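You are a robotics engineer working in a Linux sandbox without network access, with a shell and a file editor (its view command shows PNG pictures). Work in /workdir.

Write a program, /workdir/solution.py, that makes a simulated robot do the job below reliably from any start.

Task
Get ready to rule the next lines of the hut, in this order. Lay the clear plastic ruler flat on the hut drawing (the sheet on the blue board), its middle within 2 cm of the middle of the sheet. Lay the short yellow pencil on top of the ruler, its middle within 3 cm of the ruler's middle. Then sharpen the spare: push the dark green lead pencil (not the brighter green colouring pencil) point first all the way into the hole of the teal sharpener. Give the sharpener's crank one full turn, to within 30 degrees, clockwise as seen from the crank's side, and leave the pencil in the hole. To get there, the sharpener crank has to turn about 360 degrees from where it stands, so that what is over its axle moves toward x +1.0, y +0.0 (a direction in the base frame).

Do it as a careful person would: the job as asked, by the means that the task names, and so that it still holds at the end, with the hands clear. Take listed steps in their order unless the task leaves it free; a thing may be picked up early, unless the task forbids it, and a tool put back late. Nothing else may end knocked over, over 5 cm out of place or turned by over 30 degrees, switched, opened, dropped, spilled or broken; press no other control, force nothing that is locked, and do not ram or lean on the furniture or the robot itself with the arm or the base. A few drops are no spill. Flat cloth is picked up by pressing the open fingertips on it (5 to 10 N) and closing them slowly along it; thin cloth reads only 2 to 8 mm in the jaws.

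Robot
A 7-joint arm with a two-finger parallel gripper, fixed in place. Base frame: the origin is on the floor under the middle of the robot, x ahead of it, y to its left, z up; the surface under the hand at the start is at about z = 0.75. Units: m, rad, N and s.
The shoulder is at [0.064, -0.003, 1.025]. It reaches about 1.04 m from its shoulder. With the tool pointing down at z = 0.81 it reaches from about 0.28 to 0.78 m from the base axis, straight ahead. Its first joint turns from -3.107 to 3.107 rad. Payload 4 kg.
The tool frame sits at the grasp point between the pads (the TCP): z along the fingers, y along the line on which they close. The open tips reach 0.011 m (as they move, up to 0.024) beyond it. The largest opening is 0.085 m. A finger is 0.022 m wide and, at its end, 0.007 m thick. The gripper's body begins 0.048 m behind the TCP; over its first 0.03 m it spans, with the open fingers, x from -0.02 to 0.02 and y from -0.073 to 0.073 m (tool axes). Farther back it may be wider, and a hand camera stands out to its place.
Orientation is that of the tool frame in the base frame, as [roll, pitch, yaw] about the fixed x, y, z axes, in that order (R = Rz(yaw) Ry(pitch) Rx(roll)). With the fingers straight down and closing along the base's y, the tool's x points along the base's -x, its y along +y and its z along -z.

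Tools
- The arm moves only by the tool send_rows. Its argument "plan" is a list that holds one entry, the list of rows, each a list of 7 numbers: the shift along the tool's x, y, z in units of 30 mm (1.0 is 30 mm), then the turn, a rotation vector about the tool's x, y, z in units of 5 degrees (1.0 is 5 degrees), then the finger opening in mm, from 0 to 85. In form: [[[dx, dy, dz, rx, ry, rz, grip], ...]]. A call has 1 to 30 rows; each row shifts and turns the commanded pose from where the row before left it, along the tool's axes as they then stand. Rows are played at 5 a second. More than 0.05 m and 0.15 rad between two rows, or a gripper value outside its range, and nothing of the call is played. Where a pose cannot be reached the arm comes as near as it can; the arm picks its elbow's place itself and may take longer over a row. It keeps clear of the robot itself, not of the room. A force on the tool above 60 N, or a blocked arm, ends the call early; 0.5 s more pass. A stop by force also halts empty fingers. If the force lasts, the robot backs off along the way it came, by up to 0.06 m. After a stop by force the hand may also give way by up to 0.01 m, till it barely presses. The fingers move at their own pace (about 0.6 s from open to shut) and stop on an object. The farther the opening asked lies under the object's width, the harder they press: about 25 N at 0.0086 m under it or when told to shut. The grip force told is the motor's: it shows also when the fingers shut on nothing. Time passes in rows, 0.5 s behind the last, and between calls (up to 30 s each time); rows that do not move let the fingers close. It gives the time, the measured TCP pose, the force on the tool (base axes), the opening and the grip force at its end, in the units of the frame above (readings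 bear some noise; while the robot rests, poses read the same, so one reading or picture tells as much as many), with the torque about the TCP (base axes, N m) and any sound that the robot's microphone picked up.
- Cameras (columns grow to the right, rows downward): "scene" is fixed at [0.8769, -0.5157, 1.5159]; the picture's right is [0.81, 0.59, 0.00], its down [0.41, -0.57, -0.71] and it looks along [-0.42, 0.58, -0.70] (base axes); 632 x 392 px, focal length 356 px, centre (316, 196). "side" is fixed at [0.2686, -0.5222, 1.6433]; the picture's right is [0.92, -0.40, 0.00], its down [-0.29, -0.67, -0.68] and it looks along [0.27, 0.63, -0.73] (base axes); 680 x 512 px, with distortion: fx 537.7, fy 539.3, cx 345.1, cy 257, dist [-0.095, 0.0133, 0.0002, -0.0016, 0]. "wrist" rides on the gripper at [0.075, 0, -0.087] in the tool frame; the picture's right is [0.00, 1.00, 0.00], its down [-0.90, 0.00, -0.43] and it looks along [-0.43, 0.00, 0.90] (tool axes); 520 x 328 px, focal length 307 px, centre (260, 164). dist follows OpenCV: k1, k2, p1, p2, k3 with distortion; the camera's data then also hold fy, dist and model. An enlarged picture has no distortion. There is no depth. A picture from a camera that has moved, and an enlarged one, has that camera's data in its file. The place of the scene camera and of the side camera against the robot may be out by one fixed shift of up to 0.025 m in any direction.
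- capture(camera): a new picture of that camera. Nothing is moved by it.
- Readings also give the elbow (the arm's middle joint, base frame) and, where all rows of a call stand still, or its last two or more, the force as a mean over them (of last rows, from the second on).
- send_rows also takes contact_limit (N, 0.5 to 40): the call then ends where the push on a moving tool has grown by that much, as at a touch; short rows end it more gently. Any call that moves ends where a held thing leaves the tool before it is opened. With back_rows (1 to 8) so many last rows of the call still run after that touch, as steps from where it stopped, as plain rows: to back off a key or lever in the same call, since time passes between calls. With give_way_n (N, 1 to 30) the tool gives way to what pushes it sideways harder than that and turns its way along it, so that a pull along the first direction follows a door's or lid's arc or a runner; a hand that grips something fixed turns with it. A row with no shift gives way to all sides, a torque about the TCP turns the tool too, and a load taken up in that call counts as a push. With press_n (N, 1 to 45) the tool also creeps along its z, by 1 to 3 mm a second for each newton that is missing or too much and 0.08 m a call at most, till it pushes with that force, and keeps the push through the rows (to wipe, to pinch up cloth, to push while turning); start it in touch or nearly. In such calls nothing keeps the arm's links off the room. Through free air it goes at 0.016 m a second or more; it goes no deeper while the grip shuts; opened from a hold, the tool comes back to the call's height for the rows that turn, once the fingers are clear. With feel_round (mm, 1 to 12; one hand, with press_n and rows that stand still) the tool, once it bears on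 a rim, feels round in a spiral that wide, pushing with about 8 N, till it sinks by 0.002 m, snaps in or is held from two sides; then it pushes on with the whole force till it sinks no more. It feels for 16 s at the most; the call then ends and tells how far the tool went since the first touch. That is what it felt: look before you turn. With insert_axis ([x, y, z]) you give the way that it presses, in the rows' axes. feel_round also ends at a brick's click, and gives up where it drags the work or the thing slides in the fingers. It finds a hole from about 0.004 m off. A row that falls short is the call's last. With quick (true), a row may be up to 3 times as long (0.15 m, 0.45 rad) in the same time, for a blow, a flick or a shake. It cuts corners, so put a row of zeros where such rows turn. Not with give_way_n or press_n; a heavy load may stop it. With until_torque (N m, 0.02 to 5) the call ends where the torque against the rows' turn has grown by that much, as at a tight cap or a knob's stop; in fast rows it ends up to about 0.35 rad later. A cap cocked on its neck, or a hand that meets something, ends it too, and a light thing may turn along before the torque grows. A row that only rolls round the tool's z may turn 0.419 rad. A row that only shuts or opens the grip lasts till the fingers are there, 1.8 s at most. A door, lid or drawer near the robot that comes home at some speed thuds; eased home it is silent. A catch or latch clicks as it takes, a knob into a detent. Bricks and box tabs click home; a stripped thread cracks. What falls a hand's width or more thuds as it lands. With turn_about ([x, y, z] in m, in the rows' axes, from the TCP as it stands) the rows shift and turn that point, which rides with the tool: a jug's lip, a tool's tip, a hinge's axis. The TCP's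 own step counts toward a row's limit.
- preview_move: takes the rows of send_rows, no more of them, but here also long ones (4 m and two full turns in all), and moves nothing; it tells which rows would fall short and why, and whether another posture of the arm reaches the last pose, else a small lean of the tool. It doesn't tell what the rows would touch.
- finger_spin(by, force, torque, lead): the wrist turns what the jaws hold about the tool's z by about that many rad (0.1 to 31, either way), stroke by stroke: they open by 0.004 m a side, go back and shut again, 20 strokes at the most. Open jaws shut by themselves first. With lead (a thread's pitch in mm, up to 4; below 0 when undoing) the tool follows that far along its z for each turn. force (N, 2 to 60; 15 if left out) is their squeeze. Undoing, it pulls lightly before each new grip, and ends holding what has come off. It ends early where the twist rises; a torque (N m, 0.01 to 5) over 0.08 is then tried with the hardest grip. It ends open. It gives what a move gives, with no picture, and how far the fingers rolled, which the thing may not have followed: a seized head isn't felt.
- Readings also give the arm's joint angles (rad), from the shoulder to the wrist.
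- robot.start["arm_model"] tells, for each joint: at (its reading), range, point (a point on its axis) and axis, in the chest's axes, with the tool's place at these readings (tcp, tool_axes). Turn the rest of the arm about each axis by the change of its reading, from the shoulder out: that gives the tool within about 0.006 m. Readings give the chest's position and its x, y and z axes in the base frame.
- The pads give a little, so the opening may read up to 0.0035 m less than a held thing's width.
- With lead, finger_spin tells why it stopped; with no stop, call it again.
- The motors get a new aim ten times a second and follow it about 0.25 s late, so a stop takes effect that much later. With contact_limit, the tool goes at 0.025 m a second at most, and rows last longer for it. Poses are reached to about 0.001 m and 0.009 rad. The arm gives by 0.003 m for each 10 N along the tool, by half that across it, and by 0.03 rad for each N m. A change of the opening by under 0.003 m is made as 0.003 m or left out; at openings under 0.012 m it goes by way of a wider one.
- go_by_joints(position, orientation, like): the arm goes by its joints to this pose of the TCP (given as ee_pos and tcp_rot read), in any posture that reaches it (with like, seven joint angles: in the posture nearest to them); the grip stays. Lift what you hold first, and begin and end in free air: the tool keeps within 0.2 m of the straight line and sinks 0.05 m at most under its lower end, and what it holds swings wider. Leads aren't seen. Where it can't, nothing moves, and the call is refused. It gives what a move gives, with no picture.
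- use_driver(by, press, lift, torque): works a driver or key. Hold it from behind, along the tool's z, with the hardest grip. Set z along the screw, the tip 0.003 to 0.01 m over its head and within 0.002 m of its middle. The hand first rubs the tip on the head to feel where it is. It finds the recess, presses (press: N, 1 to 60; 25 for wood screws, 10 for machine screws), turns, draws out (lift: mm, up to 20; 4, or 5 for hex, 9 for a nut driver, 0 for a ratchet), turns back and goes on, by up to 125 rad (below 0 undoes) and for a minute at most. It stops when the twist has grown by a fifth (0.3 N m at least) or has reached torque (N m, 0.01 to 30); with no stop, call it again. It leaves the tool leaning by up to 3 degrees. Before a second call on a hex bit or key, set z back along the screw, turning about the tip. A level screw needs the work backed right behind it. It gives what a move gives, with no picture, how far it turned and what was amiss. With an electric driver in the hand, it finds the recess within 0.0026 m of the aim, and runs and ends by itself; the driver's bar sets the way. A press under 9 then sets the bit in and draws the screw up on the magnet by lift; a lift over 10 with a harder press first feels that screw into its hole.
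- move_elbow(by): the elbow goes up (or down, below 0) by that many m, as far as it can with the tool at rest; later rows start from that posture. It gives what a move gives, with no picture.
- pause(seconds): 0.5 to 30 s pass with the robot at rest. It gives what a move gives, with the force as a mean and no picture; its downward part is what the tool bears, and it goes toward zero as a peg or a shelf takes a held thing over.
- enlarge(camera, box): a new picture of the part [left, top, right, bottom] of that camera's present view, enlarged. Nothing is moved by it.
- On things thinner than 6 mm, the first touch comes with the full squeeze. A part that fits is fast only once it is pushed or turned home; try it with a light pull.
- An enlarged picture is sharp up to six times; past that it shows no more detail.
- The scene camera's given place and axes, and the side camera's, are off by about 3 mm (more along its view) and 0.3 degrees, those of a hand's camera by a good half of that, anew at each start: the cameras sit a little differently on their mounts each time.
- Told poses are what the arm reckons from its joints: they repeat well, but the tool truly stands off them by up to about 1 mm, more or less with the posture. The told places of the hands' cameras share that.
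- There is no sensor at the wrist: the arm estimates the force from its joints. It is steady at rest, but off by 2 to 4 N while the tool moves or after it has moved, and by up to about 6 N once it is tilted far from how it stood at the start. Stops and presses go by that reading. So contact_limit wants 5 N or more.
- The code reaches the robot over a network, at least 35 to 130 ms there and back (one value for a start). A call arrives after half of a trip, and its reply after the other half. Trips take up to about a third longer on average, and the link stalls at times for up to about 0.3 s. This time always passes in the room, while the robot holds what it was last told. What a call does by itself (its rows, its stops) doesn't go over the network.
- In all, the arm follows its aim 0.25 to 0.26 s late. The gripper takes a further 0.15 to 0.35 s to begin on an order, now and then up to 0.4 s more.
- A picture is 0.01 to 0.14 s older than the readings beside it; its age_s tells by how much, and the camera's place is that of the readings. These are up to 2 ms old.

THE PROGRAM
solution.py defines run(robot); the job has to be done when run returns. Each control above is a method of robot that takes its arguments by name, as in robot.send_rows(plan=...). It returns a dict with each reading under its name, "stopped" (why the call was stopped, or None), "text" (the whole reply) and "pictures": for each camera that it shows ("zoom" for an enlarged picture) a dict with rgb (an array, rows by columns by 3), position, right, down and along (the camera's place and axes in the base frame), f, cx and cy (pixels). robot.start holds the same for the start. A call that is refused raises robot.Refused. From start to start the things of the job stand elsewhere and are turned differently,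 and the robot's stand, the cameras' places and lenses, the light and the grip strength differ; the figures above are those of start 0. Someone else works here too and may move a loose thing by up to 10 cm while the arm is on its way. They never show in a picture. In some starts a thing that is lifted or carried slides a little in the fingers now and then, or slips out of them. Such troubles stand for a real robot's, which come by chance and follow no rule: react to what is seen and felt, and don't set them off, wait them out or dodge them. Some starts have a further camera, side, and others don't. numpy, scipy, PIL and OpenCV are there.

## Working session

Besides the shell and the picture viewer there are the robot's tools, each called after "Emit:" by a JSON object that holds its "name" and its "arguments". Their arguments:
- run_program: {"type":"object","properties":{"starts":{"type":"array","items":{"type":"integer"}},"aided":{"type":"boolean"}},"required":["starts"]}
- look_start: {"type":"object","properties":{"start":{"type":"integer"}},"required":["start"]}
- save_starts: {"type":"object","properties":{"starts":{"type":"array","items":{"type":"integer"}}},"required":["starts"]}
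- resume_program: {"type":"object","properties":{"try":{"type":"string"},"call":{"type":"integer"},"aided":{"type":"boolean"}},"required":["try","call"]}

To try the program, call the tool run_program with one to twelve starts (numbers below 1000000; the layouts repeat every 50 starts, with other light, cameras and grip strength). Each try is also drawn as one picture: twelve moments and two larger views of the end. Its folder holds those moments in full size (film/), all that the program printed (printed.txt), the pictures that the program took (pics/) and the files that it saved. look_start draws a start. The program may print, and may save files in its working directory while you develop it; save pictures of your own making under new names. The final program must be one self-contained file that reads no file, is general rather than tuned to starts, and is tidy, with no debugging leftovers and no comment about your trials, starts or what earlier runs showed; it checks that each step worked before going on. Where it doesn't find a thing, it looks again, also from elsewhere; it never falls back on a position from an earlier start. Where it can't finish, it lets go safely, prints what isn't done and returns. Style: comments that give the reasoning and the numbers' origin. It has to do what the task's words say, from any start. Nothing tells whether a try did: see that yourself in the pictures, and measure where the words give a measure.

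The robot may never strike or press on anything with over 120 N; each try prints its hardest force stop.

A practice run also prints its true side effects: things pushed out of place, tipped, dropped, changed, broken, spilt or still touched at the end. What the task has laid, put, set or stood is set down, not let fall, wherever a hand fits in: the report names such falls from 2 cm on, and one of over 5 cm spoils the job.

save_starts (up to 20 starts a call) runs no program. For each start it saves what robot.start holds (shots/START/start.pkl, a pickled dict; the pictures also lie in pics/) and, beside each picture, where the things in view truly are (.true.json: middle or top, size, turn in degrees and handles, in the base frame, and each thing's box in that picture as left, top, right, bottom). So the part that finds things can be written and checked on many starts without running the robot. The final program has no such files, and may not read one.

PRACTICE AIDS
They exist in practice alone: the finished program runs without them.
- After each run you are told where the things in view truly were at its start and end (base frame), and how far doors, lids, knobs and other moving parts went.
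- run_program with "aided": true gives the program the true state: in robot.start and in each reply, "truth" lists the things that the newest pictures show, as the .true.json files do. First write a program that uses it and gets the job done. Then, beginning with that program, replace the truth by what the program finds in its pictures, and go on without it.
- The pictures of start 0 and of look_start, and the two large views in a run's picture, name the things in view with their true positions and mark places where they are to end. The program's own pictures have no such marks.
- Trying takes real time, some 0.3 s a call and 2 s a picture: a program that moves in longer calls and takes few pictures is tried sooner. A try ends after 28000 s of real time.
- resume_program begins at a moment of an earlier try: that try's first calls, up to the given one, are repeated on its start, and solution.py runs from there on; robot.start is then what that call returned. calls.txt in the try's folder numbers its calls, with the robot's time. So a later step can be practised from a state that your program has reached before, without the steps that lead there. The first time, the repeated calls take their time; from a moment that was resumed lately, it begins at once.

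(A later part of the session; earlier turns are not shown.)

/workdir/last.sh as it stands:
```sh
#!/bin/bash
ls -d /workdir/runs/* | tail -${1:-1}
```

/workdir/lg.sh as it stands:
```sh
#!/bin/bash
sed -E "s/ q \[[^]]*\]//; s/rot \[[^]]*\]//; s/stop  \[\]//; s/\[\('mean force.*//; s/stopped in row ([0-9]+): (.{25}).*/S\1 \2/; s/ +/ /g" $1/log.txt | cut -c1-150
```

Emit:
{"name": "run_program", "arguments": {"starts": [1,5,9,12,19,29,37,44,46,6], "aided": true}}

```text
start 1: the program ran to its end; ended at 189 s after 129 calls; force stops 0; side effects: ruler doesn't lie flat; picture: runs/014_start1/film.png
truly, at the start (base frame, m): clear ruler middle [0.265, 0.161, 0.751], turned 0.0 degrees; green writing pad top [0.61, 0.548, 0.763], turned -90.0 degrees; short yellow pencil middle [0.481, 0.532, 0.754], turned -90.0 degrees; green soft lead pencil middle [0.421, -0.016, 0.754], turned 83.0 degrees; hole of the pencil sharpener top [0.6, -0.146, 0.824], turned -90.0 degrees; sharpener crank middle [0.6, -0.197, 0.8], turned to 0.0 degrees (shut 0.0, open 360.0); long set square middle [0.549, -0.016, 0.751], turned -86.0 degrees
truly, at the end (base frame, m): clear ruler middle [0.573, 0.548, 0.766], turned -131.0 degrees; green writing pad top [0.603, 0.548, 0.763], turned -90.0 degrees; short yellow pencil middle [0.481, 0.532, 0.754], turned -90.0 degrees; green soft lead pencil middle [0.6, -0.071, 0.821], turned -90.0 degrees; hole of the pencil sharpener top [0.6, -0.146, 0.824], turned -90.0 degrees; sharpener crank middle [0.601, -0.197, 0.8], turned to 358.1 degrees (shut 0.0, open 360.0); pink wax crayon middle [0.787, -0.105, 0.759], turned 0.0 degrees; brown wax crayon middle [0.783, -0.082, 0.759], turned 2.0 degrees; long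 set square middle [0.549, -0.016, 0.751], turned -86.0 degrees; blue wax crayon middle [0.787, -0.059, 0.759], turned -2.0 degrees; orange crayon tray middle [0.785, -0.05, 0.757], turned -90.0 degrees; green wax crayon middle [0.783, -0.036, 0.759], turned 0.0 degrees; ink pad middle [0.634, -0.51, 0.855], turned -90.0 degrees; yellow wax crayon middle [0.787, -0.013, 0.759], turned 2.0 degrees; ink pad lid middle [0.709, -0.51, 0.867], turned to 170.0 degrees (shut 0.0, open 170.0); red wax crayon middle [0.783, 0.01, 0.759], turned -2.0 degrees
truly, parts that move: sharpener crank turns from 0 (shut) to 360 (open) degrees: 0 at the start, -0.4 to 358.2 on the way, 358.1 at the end; shavings drawer slides from 0 (shut) to 50 (open) mm: 0 at the start, 0 to 0 on the way, 0 at the end; ink pad lid turns from 0 (shut) to 170 (open) degrees: 170 at the start, 170 to 170 on the way, 170 at the end

start 5: the program ran to its end; ended at 147 s after 97 calls; force stops 0; side effects: none; picture: runs/014_start5/film.png
truly, at the start (base frame, m): clear ruler middle [0.29, 0.124, 0.751], turned 0.0 degrees; green writing pad top [0.61, 0.448, 0.763], turned -90.0 degrees; short yellow pencil middle [0.283, 0.581, 0.754], turned -90.0 degrees; green soft lead pencil middle [0.467, 0.01, 0.754], turned 19.0 degrees; hole of the pencil sharpener top [0.6, -0.246, 0.824], turned -90.0 degrees; sharpener crank middle [0.6, -0.297, 0.8], turned to 0.0 degrees (shut 0.0, open 360.0); long set square middle [0.549, -0.116, 0.751], turned -86.0 degrees; even-sided set square middle [0.633, 0.014, 0.751], turned -86.0 degrees; white eraser middle [0.53, 0.195, 0.756], turned -65.0 degrees; protractor middle [0.636, 0.147, 0.751], turned -98.0 degrees; shavings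 drawer middle [0.6, -0.236, 0.768], slid to 0.0 (shut 0.0, open 0.05); red coloured pencil middle [0.735, 0.069, 0.758], turned 89.0 degrees; right table drawer middle [0.415, 0.02, 0.647], slid to 0.0 (shut 0.0, open 0.32); orange coloured pencil middle [0.754, 0.062, 0.758], turned 90.0 degrees; green coloured pencil middle [0.773, 0.066, 0.758], turned 91.0 degrees; red wax crayon middle [0.783, -0.09, 0.759], turned -2.0 degrees
truly, at the end (base frame, m): clear ruler middle [0.605, 0.45, 0.764], turned -141.0 degrees; green writing pad top [0.61, 0.448, 0.763], turned -90.0 degrees; short yellow pencil middle [0.604, 0.449, 0.768], turned -140.0 degrees; green soft lead pencil middle [0.6, -0.171, 0.821], turned -90.0 degrees; hole of the pencil sharpener top [0.6, -0.246, 0.824], turned -90.0 degrees; sharpener crank middle [0.601, -0.297, 0.8], turned to 356.7 degrees (shut 0.0, open 360.0); pink wax crayon middle [0.787, -0.205, 0.759], turned 0.0 degrees; brown wax crayon middle [0.783, -0.182, 0.759], turned 2.0 degrees; long set square middle [0.549, -0.116, 0.751], turned -86.0 degrees; blue wax crayon middle [0.787, -0.159, 0.759], turned -2.0 degrees; orange crayon tray middle [0.785, -0.15, 0.757], turned -90.0 degrees; green wax crayon middle [0.783, -0.136, 0.759], turned 0.0 degrees; ink pad middle [0.634, -0.61, 0.855], turned -90.0 degrees; yellow wax crayon middle [0.787, -0.113, 0.759], turned 2.0 degrees; ink pad lid middle [0.709, -0.61, 0.867], turned to 170.0 degrees (shut 0.0, open 170.0); red wax crayon middle [0.783, -0.09, 0.759], turned -2.0 degrees
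truly, parts that move: sharpener crank turns from 0 (shut) to 360 (open) degrees: 0 at the start, -0.7 to 356.7 on the way, 356.7 at the end; shavings drawer slides from 0 (shut) to 50 (open) mm: 0 at the start, 0 to 0 on the way, 0 at the end; right table drawer slides from 0 (shut) to 320 (open) mm: 0 at the start, 0 to 0 on the way, 0 at the end; lamp shade turns from -50 (shut) to 50 (open) degrees: -0 at the start, -0 to -0 on the way, -0 at the end; ink pad lid turns from 0 (shut) to 170 (open) degrees: 170 at the start, 170 to 170 on the way, 170 at the end; left table drawer slides from 0 (shut) to 320 (open) mm: 0 at the start, 0 to 0 on the way, 0 at the end

start 9: the program ran to its end; ended at 154 s after 113 calls; force stops 0; side effects: none; picture: runs/014_start9/film.png
truly, at the start (base frame, m): clear ruler middle [0.52, 0.061, 0.751], turned -45.0 degrees; green writing pad top [0.924, -0.008, 0.763], turned -135.0 degrees; short yellow pencil middle [0.718, 0.214, 0.754], turned -135.0 degrees; green soft lead pencil middle [0.442, -0.209, 0.754], turned -126.0 degrees; hole of the pencil sharpener top [0.427, -0.492, 0.824], turned -135.0 degrees; sharpener crank middle [0.391, -0.528, 0.8], turned to 0.0 degrees (shut 0.0, open 360.0)
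truly, at the end (base frame, m): clear ruler middle [0.924, -0.004, 0.764], turned 0.0 degrees; green writing pad top [0.924, -0.008, 0.763], turned -135.0 degrees; short yellow pencil middle [0.923, -0.004, 0.768], turned 180.0 degrees; green soft lead pencil middle [0.48, -0.439, 0.821], turned -135.0 degrees; hole of the pencil sharpener top [0.427, -0.492, 0.824], turned -135.0 degrees; sharpener crank middle [0.392, -0.529, 0.8], turned to 357.4 degrees (shut 0.0, open 360.0); pink wax crayon middle [0.588, -0.595, 0.759], turned -45.0 degrees; brown wax crayon middle [0.602, -0.576, 0.759], turned -43.0 degrees; long set square middle [0.483, -0.364, 0.751], turned -131.0 degrees; blue wax crayon middle [0.621, -0.563, 0.759], turned -47.0 degrees; orange crayon tray middle [0.626, -0.555, 0.757], turned -135.0 degrees; green wax crayon middle [0.634, -0.544, 0.759], turned -45.0 degrees; yellow wax crayon middle [0.653, -0.53, 0.759], turned -43.0 degrees; red wax crayon middle [0.667, -0.511, 0.759], turned -47.0 degrees; even-sided set square middle [0.635, -0.331, 0.751], turned -131.0 degrees; pen pot middle [0.746, -0.619, 0.799], turned -135.0 degrees
truly, parts that move: sharpener crank turns from 0 (shut) to 360 (open) degrees: 0 at the start, -0.5 to 357.4 on the way, 357.4 at the end; shavings drawer slides from 0 (shut) to 50 (open) mm: 0 at the start, 0 to 0 on the way, 0 at the end

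start 12: the program ran to its end; ended at 166 s after 102 calls; force stops 0; side effects: ruler doesn't lie flat; picture: runs/014_start12/film.png
truly, at the start (base frame, m): clear ruler middle [0.605, -0.035, 0.751], turned -45.0 degrees; green writing pad top [0.924, -0.008, 0.763], turned -135.0 degrees; short yellow pencil middle [0.87, 0.241, 0.754], turned -135.0 degrees; green soft lead pencil middle [0.417, -0.163, 0.754], turned 137.0 degrees; hole of the pencil sharpener top [0.427, -0.492, 0.824], turned -135.0 degrees; sharpener crank middle [0.391, -0.528, 0.8], turned to 0.0 degrees (shut 0.0, open 360.0); long set square middle [0.483, -0.364, 0.751], turned -131.0 degrees; shavings drawer middle [0.434, -0.485, 0.768], slid to 0.0 (shut 0.0, open 0.05); even-sided set square middle [0.635, -0.331, 0.751], turned -131.0 degrees; green wax crayon middle [0.634, -0.544, 0.759], turned -45.0 degrees; red wax crayon middle [0.667, -0.511, 0.759], turned -47.0 degrees; yellow wax crayon middle [0.653, -0.53, 0.759], turned -43.0 degrees; blue wax crayon middle [0.621, -0.563, 0.759], turned -47.0 degrees; brown wax crayon middle [0.602, -0.576, 0.759], turned -43.0 degrees; orange crayon tray middle [0.626, -0.555, 0.757], turned -135.0 degrees; pink wax crayon middle [0.588, -0.595, 0.759], turned -45.0 degrees
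truly, at the end (base frame, m): clear ruler middle [0.758, 0.004, 0.76], turned -4.0 degrees; green writing pad top [0.924, -0.009, 0.763], turned -135.0 degrees; short yellow pencil middle [0.76, 0.004, 0.765], turned 176.0 degrees; green soft lead pencil middle [0.48, -0.439, 0.821], turned -135.0 degrees; hole of the pencil sharpener top [0.427, -0.492, 0.824], turned -135.0 degrees; sharpener crank middle [0.391, -0.527, 0.8], turned to 362.1 degrees (shut 0.0, open 360.0); shavings drawer middle [0.434, -0.485, 0.768], slid to 0.0 (shut 0.0, open 0.05); pink wax crayon middle [0.588, -0.595, 0.759], turned -45.0 degrees; brown wax crayon middle [0.602, -0.576, 0.759], turned -43.0 degrees; long set square middle [0.483, -0.364, 0.751], turned -131.0 degrees; blue wax crayon middle [0.621, -0.563, 0.759], turned -47.0 degrees; orange crayon tray middle [0.626, -0.555, 0.757], turned -135.0 degrees; green wax crayon middle [0.634, -0.544, 0.759], turned -45.0 degrees; ink pad middle [0.194, -0.774, 0.855], turned -135.0 degrees; yellow wax crayon middle [0.653, -0.53, 0.759], turned -43.0 degrees; ink pad lid middle [0.247, -0.827, 0.867], turned to 170.0 degrees (shut 0.0, open 170.0)
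truly, parts that move: sharpener crank turns from 0 (shut) to 360 (open) degrees: 0 at the start, 0 to 362.1 on the way, 362.1 at the end; shavings drawer slides from 0 (shut) to 50 (open) mm: 0 at the start, 0 to 0 on the way, 0 at the end; lamp shade turns from -50 (shut) to 50 (open) degrees: -0 at the start, -0 to -0 on the way, -0 at the end; ink pad lid turns from 0 (shut) to 170 (open) degrees: 170 at the start, 170 to 170 on the way, 170 at the end; watercolour box lid turns from 0 (shut) to 115 (open) degrees: 115 at the start, 115 to 115 on the way, 115 at the end

start 19: the program ran to its end; ended at 111 s after 78 calls; force stops 0; side effects: none; picture: runs/014_start19/film.png
truly, at the start (base frame, m): clear ruler middle [0.259, 0.599, 0.751], turned 0.0 degrees; green writing pad top [0.61, 0.548, 0.763], turned -90.0 degrees; short yellow pencil middle [0.444, 0.464, 0.754], turned -90.0 degrees; green soft lead pencil middle [0.324, 0.07, 0.754], turned 76.0 degrees; hole of the pencil sharpener top [0.6, -0.146, 0.824], turned -90.0 degrees; sharpener crank middle [0.6, -0.197, 0.8], turned to 0.0 degrees (shut 0.0, open 360.0); long set square middle [0.549, -0.016, 0.751], turned -86.0 degrees; shavings drawer middle [0.6, -0.136, 0.768], slid to 0.0 (shut 0.0, open 0.05); even-sided set square middle [0.633, 0.114, 0.751], turned -86.0 degrees; green wax crayon middle [0.783, -0.036, 0.759], turned 0.0 degrees; brown wax crayon middle [0.783, -0.082, 0.759], turned 2.0 degrees; blue wax crayon middle [0.787, -0.059, 0.759], turned -2.0 degrees; red wax crayon middle [0.783, 0.01, 0.759], turned -2.0 degrees; yellow wax crayon middle [0.787, -0.013, 0.759], turned 2.0 degrees; pink wax crayon middle [0.787, -0.105, 0.759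], turned 0.0 degrees; orange crayon tray middle [0.785, -0.05, 0.757], turned -90.0 degrees
truly, at the end (base frame, m): clear ruler middle [0.259, 0.598, 0.751], turned 0.0 degrees; green writing pad top [0.61, 0.548, 0.763], turned -90.0 degrees; short yellow pencil middle [0.444, 0.464, 0.754], turned -90.0 degrees; green soft lead pencil middle [0.324, 0.07, 0.754], turned 76.0 degrees; hole of the pencil sharpener top [0.6, -0.146, 0.824], turned -90.0 degrees; sharpener crank middle [0.6, -0.197, 0.8], turned to 0.0 degrees (shut 0.0, open 360.0); drawing of the hut middle [0.605, 0.55, 0.763], its own corners [[0.71, 0.401, 0.763], [0.71, 0.698, 0.763], [0.5, 0.698, 0.763], [0.5, 0.401, 0.763]], 100% lying open; green writing pad middle [0.61, 0.548, 0.761], turned 93.0 degrees; blue lap board middle [0.618, 0.549, 0.755], turned 91.0 degrees; white eraser middle [0.53, 0.295, 0.756], turned -65.0 degrees; art brush middle [0.515, 0.95, 0.755], turned -91.0 degrees; art brush middle [0.555, 0.95, 0.755], turned -88.0 degrees
truly, parts that move: sharpener crank turns from 0 (shut) to 360 (open) degrees: 0 at the start, 0 to 0 on the way, 0 at the end; shavings drawer slides from 0 (shut) to 50 (open) mm: 0 at the start, 0 to 0 on the way, 0 at the end; lamp shade turns from -50 (shut) to 50 (open) degrees: -0 at the start, -0 to -0 on the way, -0 at the end; lamp arm turns from -25 (shut) to 45 (open) degrees: -0 at the start, -0 to -0 on the way, -0 at the end

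start 29: the program ran to its end; ended at 187 s after 134 calls; force stops 0; side effects: none; picture: runs/014_start29/film.png
truly, at the start (base frame, m): clear ruler middle [0.261, 0.444, 0.751], turned 0.0 degrees; green writing pad top [0.61, 0.548, 0.763], turned -90.0 degrees; short yellow pencil middle [0.435, 0.767, 0.754], turned -90.0 degrees; green soft lead pencil middle [0.42, 0.255, 0.754], turned 65.0 degrees; hole of the pencil sharpener top [0.6, -0.146, 0.824], turned -90.0 degrees; sharpener crank middle [0.6, -0.197, 0.8], turned to 0.0 degrees (shut 0.0, open 360.0); long set square middle [0.549, -0.016, 0.751], turned -86.0 degrees
truly, at the end (base frame, m): clear ruler middle [0.605, 0.55, 0.764], turned 45.0 degrees; green writing pad top [0.61, 0.548, 0.763], turned -90.0 degrees; short yellow pencil middle [0.604, 0.549, 0.768], turned -135.0 degrees; green soft lead pencil middle [0.601, -0.071, 0.821], turned -91.0 degrees; hole of the pencil sharpener top [0.6, -0.146, 0.824], turned -90.0 degrees; sharpener crank middle [0.6, -0.197, 0.8], turned to 359.4 degrees (shut 0.0, open 360.0); pink wax crayon middle [0.787, -0.105, 0.759], turned 0.0 degrees; brown wax crayon middle [0.783, -0.082, 0.759], turned 2.0 degrees; long set square middle [0.549, -0.016, 0.751], turned -86.0 degrees; blue wax crayon middle [0.787, -0.059, 0.759], turned -2.0 degrees; orange crayon tray middle [0.785, -0.05, 0.757], turned -90.0 degrees; green wax crayon middle [0.783, -0.036, 0.759], turned 0.0 degrees; ink pad middle [0.634, -0.51, 0.855], turned -90.0 degrees; yellow wax crayon middle [0.787, -0.013, 0.759], turned 2.0 degrees; ink pad lid middle [0.709, -0.51, 0.867], turned to 170.0 degrees (shut 0.0, open 170.0); red wax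 crayon middle [0.783, 0.01, 0.759], turned -2.0 degrees
truly, parts that move: sharpener crank turns from 0 (shut) to 360 (open) degrees: 0 at the start, 0 to 359.5 on the way, 359.4 at the end; lamp shade turns from -50 (shut) to 50 (open) degrees: -0 at the start, -0 to -0 on the way, -0 at the end; lamp arm turns from -25 (shut) to 45 (open) degrees: -0 at the start, -0 to -0 on the way, -0 at the end; shavings drawer slides from 0 (shut) to 50 (open) mm: 0 at the start, 0 to 0 on the way, 0 at the end; ink pad lid turns from 0 (shut) to 170 (open) degrees: 170 at the start, 170 to 170 on the way, 170 at the end; watercolour box lid turns from 0 (shut) to 115 (open) degrees: 115 at the start, 115 to 115 on the way, 115 at the end

start 37: the program ran to its end; ended at 174 s after 122 calls; force stops 0; side effects: clear ruler was let fall 3 cm into its place; picture: runs/014_start37/film.png
truly, at the start (base frame, m): clear ruler middle [0.275, 0.27, 0.751], turned 0.0 degrees; green writing pad top [0.61, 0.498, 0.763], turned -90.0 degrees; short yellow pencil middle [0.206, 0.505, 0.754], turned -90.0 degrees; green soft lead pencil middle [0.351, -0.136, 0.754], turned -25.0 degrees; hole of the pencil sharpener top [0.6, -0.196, 0.824], turned -90.0 degrees; sharpener crank middle [0.6, -0.247, 0.8], turned to 0.0 degrees (shut 0.0, open 360.0); shavings drawer middle [0.6, -0.186, 0.768], slid to 0.0 (shut 0.0, open 0.05); long set square middle [0.549, -0.066, 0.751], turned -86.0 degrees
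truly, at the end (base frame, m): clear ruler middle [0.352, 0.265, 0.751], turned 13.0 degrees; green writing pad top [0.61, 0.498, 0.763], turned -90.0 degrees; short yellow pencil middle [0.351, 0.272, 0.755], turned -168.0 degrees; green soft lead pencil middle [0.6, -0.121, 0.821], turned -91.0 degrees; hole of the pencil sharpener top [0.6, -0.196, 0.824], turned -90.0 degrees; sharpener crank middle [0.6, -0.247, 0.8], turned to 360.7 degrees (shut 0.0, open 360.0); pink wax crayon middle [0.787, -0.155, 0.759], turned 0.0 degrees; brown wax crayon middle [0.783, -0.132, 0.759], turned 2.0 degrees; long set square middle [0.549, -0.066, 0.751], turned -86.0 degrees; blue wax crayon middle [0.787, -0.109, 0.759], turned -2.0 degrees; orange crayon tray middle [0.785, -0.1, 0.757], turned -90.0 degrees; green wax crayon middle [0.783, -0.086, 0.759], turned 0.0 degrees; ink pad middle [0.634, -0.56, 0.855], turned -90.0 degrees; yellow wax crayon middle [0.787, -0.063, 0.759], turned 2.0 degrees; ink pad lid middle [0.709, -0.56, 0.867], turned to 170.0 degrees (shut 0.0, open 170.0); red wax crayon middle [0.783, -0.04, 0.759], turned -2.0 degrees
truly, parts that move: sharpener crank turns from 0 (shut) to 360 (open) degrees: 0 at the start, -0.3 to 360.9 on the way, 360.7 at the end; shavings drawer slides from 0 (shut) to 50 (open) mm: 0 at the start, 0 to 0 on the way, 0 at the end; lamp shade turns from -50 (shut) to 50 (open) degrees: -0 at the start, -0 to -0 on the way, -0 at the end; ink pad lid turns from 0 (shut) to 170 (open) degrees: 170 at the start, 170 to 170 on the way, 170 at the end

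start 44: the program ran to its end; ended at 163 s after 103 calls; force stops 0; side effects: none; picture: runs/014_start44/film.png
truly, at the start (base frame, m): clear ruler middle [0.285, 0.171, 0.751], turned 0.0 degrees; green writing pad top [0.61, 0.398, 0.763], turned -90.0 degrees; short yellow pencil middle [0.393, 0.336, 0.754], turned -90.0 degrees; green soft lead pencil middle [0.258, -0.109, 0.754], turned -42.0 degrees; hole of the pencil sharpener top [0.6, -0.296, 0.824], turned -90.0 degrees; sharpener crank middle [0.6, -0.347, 0.8], turned to 0.0 degrees (shut 0.0, open 360.0)
truly, at the end (base frame, m): clear ruler middle [0.285, 0.169, 0.751], turned -1.0 degrees; green writing pad top [0.61, 0.398, 0.763], turned -90.0 degrees; short yellow pencil middle [0.286, 0.192, 0.754], turned 180.0 degrees; green soft lead pencil middle [0.6, -0.221, 0.821], turned -89.0 degrees; hole of the pencil sharpener top [0.6, -0.296, 0.824], turned -90.0 degrees; sharpener crank middle [0.6, -0.347, 0.8], turned to 360.1 degrees (shut 0.0, open 360.0); pink wax crayon middle [0.787, -0.255, 0.759], turned 0.0 degrees; brown wax crayon middle [0.783, -0.232, 0.759], turned 2.0 degrees; long set square middle [0.549, -0.166, 0.751], turned -86.0 degrees; blue wax crayon middle [0.787, -0.209, 0.759], turned -2.0 degrees; orange crayon tray middle [0.785, -0.2, 0.757], turned -90.0 degrees; green wax crayon middle [0.783, -0.186, 0.759], turned 0.0 degrees; yellow wax crayon middle [0.787, -0.163, 0.759], turned 2.0 degrees; red wax crayon middle [0.783, -0.14, 0.759], turned -2.0 degrees; even-sided set square middle [0.633, -0.035, 0.751], turned -86.0 degrees; pen pot middle [0.915, -0.16, 0.799], turned -90.0 degrees
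truly, parts that move: sharpener crank turns from 0 (shut) to 360 (open) degrees: 0 at the start, 0 to 360.2 on the way, 360.1 at the end; lamp shade turns from -50 (shut) to 50 (open) degrees: -0 at the start, -0 to -0 on the way, -0 at the end; right table drawer slides from 0 (shut) to 320 (open) mm: 0 at the start, 0 to 0 on the way, 0 at the end; shavings drawer slides from 0 (shut) to 50 (open) mm: 0 at the start, 0 to 0 on the way, 0 at the end

start 46: the program ran to its end; ended at 151 s after 103 calls; force stops 0; side effects: none; picture: runs/014_start46/film.png
truly, at the start (base frame, m): clear ruler middle [0.51, 0.312, 0.751], turned 0.0 degrees; green writing pad top [0.61, 0.498, 0.763], turned -90.0 degrees; short yellow pencil middle [0.413, 0.453, 0.754], turned -90.0 degrees; green soft lead pencil middle [0.236, 0.135, 0.754], turned -78.0 degrees; hole of the pencil sharpener top [0.6, -0.196, 0.824], turned -90.0 degrees; sharpener crank middle [0.6, -0.247, 0.8], turned to 0.0 degrees (shut 0.0, open 360.0); long set square middle [0.549, -0.066, 0.751], turned -86.0 degrees; ink pad middle [0.634, -0.56, 0.855], turned -90.0 degrees; pink wax crayon middle [0.787, -0.155, 0.759], turned 0.0 degrees; brown wax crayon middle [0.783, -0.132, 0.759], turned 2.0 degrees; blue wax crayon middle [0.787, -0.109, 0.759], turned -2.0 degrees; green wax crayon middle [0.783, -0.086, 0.759], turned 0.0 degrees; orange crayon tray middle [0.785, -0.1, 0.757], turned -90.0 degrees; ink pad lid middle [0.709, -0.56, 0.867], turned to 170.0 degrees (shut 0.0, open 170.0); yellow wax crayon middle [0.787, -0.063, 0.759], turned 2.0 degrees
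truly, at the end (base frame, m): clear ruler middle [0.603, 0.5, 0.764], turned 42.0 degrees; green writing pad top [0.61, 0.498, 0.763], turned -90.0 degrees; short yellow pencil middle [0.605, 0.498, 0.768], turned -137.0 degrees; green soft lead pencil middle [0.6, -0.121, 0.821], turned -90.0 degrees; hole of the pencil sharpener top [0.6, -0.196, 0.824], turned -90.0 degrees; sharpener crank middle [0.599, -0.247, 0.8], turned to 361.4 degrees (shut 0.0, open 360.0); pink wax crayon middle [0.787, -0.155, 0.759], turned 0.0 degrees; brown wax crayon middle [0.783, -0.132, 0.759], turned 2.0 degrees; long set square middle [0.549, -0.066, 0.751], turned -86.0 degrees; blue wax crayon middle [0.787, -0.109, 0.759], turned -2.0 degrees; orange crayon tray middle [0.785, -0.1, 0.757], turned -90.0 degrees; green wax crayon middle [0.783, -0.086, 0.759], turned 0.0 degrees; yellow wax crayon middle [0.787, -0.063, 0.759], turned 2.0 degrees; red wax crayon middle [0.783, -0.04, 0.759], turned -2.0 degrees; even-sided set square middle [0.633, 0.064, 0.751], turned -86.0 degrees; pen pot middle [0.915, -0.06, 0.799], turned -90.0 degrees
truly, parts that move: sharpener crank turns from 0 (shut) to 360 (open) degrees: 0 at the start, 0 to 361.6 on the way, 361.4 at the end; ink pad lid turns from 0 (shut) to 170 (open) degrees: 170 at the start, 170 to 170 on the way, 170 at the end; lamp arm turns from -25 (shut) to 45 (open) degrees: -0 at the start, -0 to -0 on the way, -0 at the end; shavings drawer slides from 0 (shut) to 50 (open) mm: 0 at the start, 0 to 0 on the way, 0 at the end

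start 6: the program ran to its end; ended at 112 s after 77 calls; force stops 0; side effects: none; picture: runs/014_start6/film.png
truly, at the start (base frame, m): clear ruler middle [0.342, 0.417, 0.751], turned 0.0 degrees; green writing pad top [0.61, 0.398, 0.763], turned -90.0 degrees; short yellow pencil middle [0.236, 0.53, 0.754], turned -90.0 degrees; green soft lead pencil middle [0.345, -0.243, 0.754], turned -135.0 degrees; hole of the pencil sharpener top [0.6, -0.296, 0.824], turned -90.0 degrees; sharpener crank middle [0.6, -0.347, 0.8], turned to 0.0 degrees (shut 0.0, open 360.0); long set square middle [0.549, -0.166, 0.751], turned -86.0 degrees; shavings drawer middle [0.6, -0.286, 0.768], slid to 0.0 (shut 0.0, open 0.05)
truly, at the end (base frame, m): clear ruler middle [0.342, 0.416, 0.751], turned 0.0 degrees; green writing pad top [0.61, 0.398, 0.763], turned -90.0 degrees; short yellow pencil middle [0.236, 0.53, 0.754], turned -90.0 degrees; green soft lead pencil middle [0.345, -0.243, 0.754], turned -135.0 degrees; hole of the pencil sharpener top [0.6, -0.296, 0.824], turned -90.0 degrees; sharpener crank middle [0.6, -0.347, 0.8], turned to 0.0 degrees (shut 0.0, open 360.0); drawing of the hut middle [0.605, 0.4, 0.763], its own corners [[0.71, 0.251, 0.763], [0.71, 0.548, 0.763], [0.5, 0.548, 0.763], [0.5, 0.251, 0.763]], 100% lying open; green writing pad middle [0.61, 0.398, 0.761], turned 93.0 degrees; blue lap board middle [0.618, 0.399, 0.755], turned 91.0 degrees; white eraser middle [0.53, 0.145, 0.756], turned -65.0 degrees; art brush middle [0.515, 0.8, 0.755], turned -91.0 degrees; art brush middle [0.555, 0.8, 0.755], turned -88.0 degrees; protractor middle [0.636, 0.097, 0.751], turned -98.0 degrees
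truly, parts that move: sharpener crank turns from 0 (shut) to 360 (open) degrees: 0 at the start, 0 to 0 on the way, 0 at the end; shavings drawer slides from 0 (shut) to 50 (open) mm: 0 at the start, 0 to 0 on the way, 0 at the end; lamp shade turns from -50 (shut) to 50 (open) degrees: -0 at the start, -0 to -0 on the way, -0 at the end; ink pad lid turns from 0 (shut) to 170 (open) degrees: 170 at the start, 170 to 170 on the way, 170 at the end
```

```bash
cd /workdir; for r in $(./last.sh 10); do echo "== $r"; ./lg.sh $r | grep -E "PINCH|left|reach|INSERT|again" | sed -E 's/p \[[^]]*\]//' | cut -c1-120; done
```

```text
== /workdir/runs/014_start1
survey t 8.2  err [ 147.8 -142. 3.6] F [ 2.1 -0.8 -0.4] w 0.0852 0.0 stop [('out of reach, approached as far as the arm 
survey!again t 11.0  err [ 97.4 -97.4 1.6] F [ 2.9 -0.6 -0.6] w 0.0852 0.1 stop [('out of reach, approached as far as th
survey!again t 21.6  err [-0.2 -0.2 0.5] F [ 2.2 -0.2 0. ] w 0.0852 0.1 
PINCH t 62.1  err [-0.5 -0.1 1.4] F [ 2.2 -1. 6.2] w 0.0271 0.1 stop 
PINCH t 74.5  err [0.2 0.1 1.3] F [ 0.8 -1.9 5. ] w 0.0252 4.7 stop 
PINCH t 87.8  err [-0.3 -0.1 1.6] F [0.4 0.8 4.1] w 0.0252 10.8 stop 
glook!again t 137.0  err [0.7 0. 0.1] F [-0.3 0.5 0.6] w 0.0848 0.0 
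INSERT t 161.9  err [ 0.2 12.6 0.2] F [1. 1.2 0. ] w 0.0072 26.0 stop S24 the force on the tool cha
== /workdir/runs/014_start12
survey t 7.4  err [-124.6 -371.3 -11.8] F [ 0.2 -1.1 -0.1] w 0.0852 0.0 stop [('out of reach, approached as far as the a
survey!again t 10.0  err [ -91.4 -302.6 -10.4] F [-0.9 -0.7 -1.5] w 0.0852 0.1 stop [('out of reach, approached as far a
PINCH t 59.6  err [-0.3 -0.9 1. ] F [-1.5 -0.5 3.6] w 0.0264 0.1 stop 
INSERT t 138.0  err [ 9.3 8.9 -0.3] F [ 0.1 -0.3 1.3] w 0.0072 40.4 stop S24 the force on the tool cha
== /workdir/runs/014_start19
survey t 11.0  err [ 113.6 -109. -3.9] F [ 0.5 -0.8 2.1] w 0.0851 0.0 stop [('out of reach, approached as far as the arm
survey!again t 13.2  err [ 89.7 -88.4 -3.5] F [ 0.7 -0.1 1.1] w 0.0851 0.1 stop [('out of reach, approached as far as th
PINCH t 56.4  err [-0.2 -0.3 1.5] F [ 0. -1.1 2.9] w 0.0269 0.0 stop S1 the held thing left the t
PINCH t 69.0  err [-0.1 0.6 2. ] F [-0.7 -0.7 7.1] w 0.0265 0.0 stop 
PINCH t 81.7  err [0. 0.1 1.5] F [ 0. -0.2 5.2] w 0.0271 1.0 stop 
PINCH t 95.4  err [-0.3 -0.8 1.5] F [ 0.6 -1. 2.7] w 0.0269 0.2 stop S1 the held thing left the t
PINCH t 108.5  err [-0.1 0.4 1.1] F [-0.8 -1.9 5.2] w 0.0269 0.0 stop 
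== /workdir/runs/014_start29
survey t 8.3  err [ 159.1 -157.9 7.4] F [-0.8 0.4 -0.3] w 0.0852 0.0 stop [('out of reach, approached as far as the arm 
survey!again t 10.1  err [ 105.4 -106.8 4.2] F [-0.8 0.3 1.2] w 0.0852 0.1 stop [('out of reach, approached as far as th
PINCH t 51.6  err [ 0.2 -0.2 2.4] F [-1.6 0.1 5.3] w 0.022 3.1 stop 
lift t 52.3  err [-0.2 -0.9 -8.1] F [-1.3 0.9 -0.1] w 0.0268 0.1 stop S2 the held thing left the t
PINCH t 62.7  err [-0.1 0.5 2.2] F [-1.1 0.7 1.2] w 0.0264 0.4 stop 
PINCH t 75.2  err [ 0.2 -0.3 1.5] F [-0.3 -0.9 3.7] w 0.0268 1.2 stop 
PINCH t 87.6  err [-0.5 -0.2 1.6] F [-0.5 0.7 3.6] w 0.0252 3.9 stop 
INSERT t 160.0  err [ 0.5 12. -0.3] F [-1.3 2. 0.5] w 0.0072 26.8 stop S24 the force on the tool cha
== /workdir/runs/014_start37
PINCH t 55.2  err [0.1 0.1 1.4] F [0.2 1.2 3.2] w 0.0252 5.9 stop 
lift t 56.3  err [ 0.8 -0.3 -4. ] F [-0.4 0.4 -0.9] w 0.022 0.0 stop S4 the held thing left the t
press t 66.6  err [-0.5 -0.1 1.5] F [ 2. 1.4 -0.3] w 0.028 0.1 stop S1 the held thing left the t
PINCH t 67.9  err [-0.1 -0.1 0. ] F [ 1.8 1.7 -0.5] w 0.0268 0.2 
PINCH t 80.6  err [-0.3 -0.1 2. ] F [0.8 0.2 5.4] w 0.0228 3.7 stop 
INSERT t 145.5  err [-0.1 12.7 -0.1] F [ 0.5 1.2 -0.8] w 0.0072 23.8 stop S25 the force on the tool cha
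turn1 t 162.6  err [ 0.5 -1. 0.8] F [ 1.3 -1.1 0.8] w 0.0136 16.2 stop S12 the held thing left the t
== /workdir/runs/014_start44
PINCH t 57.2  err [-0.3 -0.1 1.4] F [ 0.2 -0.7 4.8] w 0.0257 5.2 stop 
INSERT t 135.2  err [-0.1 13.1 -0.9] F [1.3 0.2 0.9] w 0.0072 33.0 stop S25 the force on the tool cha
== /workdir/runs/014_start46
PINCH t 55.1  err [ 0. -0.2 1.5] F [-0.9 0.2 4. ] w 0.0252 4.2 stop 
INSERT t 123.2  err [ 0.4 12.8 -0.5] F [-1.4 1.3 -0.2] w 0.0079 26.8 stop S25 the force on the tool cha
== /workdir/runs/014_start5
PINCH t 50.7  err [0. 0.1 1.5] F [ 0.5 -0.3 2.7] w 0.0252 4.8 stop 
ease t 63.7  err [ 0.1 -1. 1.1] F [ 2.4 -1.6 -0.9] w 0.0232 0.1 stop S1 the held thing left the t
INSERT t 117.9  err [-0.6 12.6 -0.1] F [ 1.7 2.1 -2. ] w 0.0071 33.7 stop S24 the force on the tool cha
turn1 t 136.7  err [-0.7 -1. 0.1] F [-1.1 -1.5 0. ] w 0.0136 19.6 stop S12 the held thing left the t
== /workdir/runs/014_start6
PINCH t 54.1  err [0.4 0.6 1.8] F [-0.3 1.3 2.8] w 0.0268 0.1 stop 
PINCH t 67.6  err [-0.3 0.7 1.9] F [ 1. -2.1 4.9] w 0.0239 4.9 stop 
PINCH t 81.3  err [ 0.1 -1.2 1.4] F [ 0.2 -1.1 4.6] w 0.0268 0.1 stop 
PINCH t 94.8  err [-0.1 1.3 2.1] F [ 1.5 -0.6 2.7] w 0.0265 0.0 stop 
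PINCH t 109.0  err [ 0.1 -0.3 2.2] F [0.7 0.8 4. ] w 0.0244 0.0 stop S1 the held thing left the t
== /workdir/runs/014_start9
survey t 3.5  err [-179.9 -75.8 5.6] F [-1.3 0.5 -1.4] w 0.085 0.1 stop [('out of reach, approached as far as the arm ca
survey!again t 4.2  err [-179.9 -76.1 6.1] F [-1.2 0.4 -1.3] w 0.085 0.0 stop [('out of reach, approached as far as the 
PINCH t 47.8  err [-0.2 0.6 1.3] F [-0.6 2.8 2.1] w 0.0265 0.4 stop 
PINCH t 60.0  err [0.2 0.2 1.4] F [-0.4 1.2 2.6] w 0.0261 4.4 stop 
INSERT t 126.2  err [ 8.9 8.7 -0.5] F [ 1.2 3.8 -0.3] w 0.007 40.1 stop S24 the force on the tool cha
```

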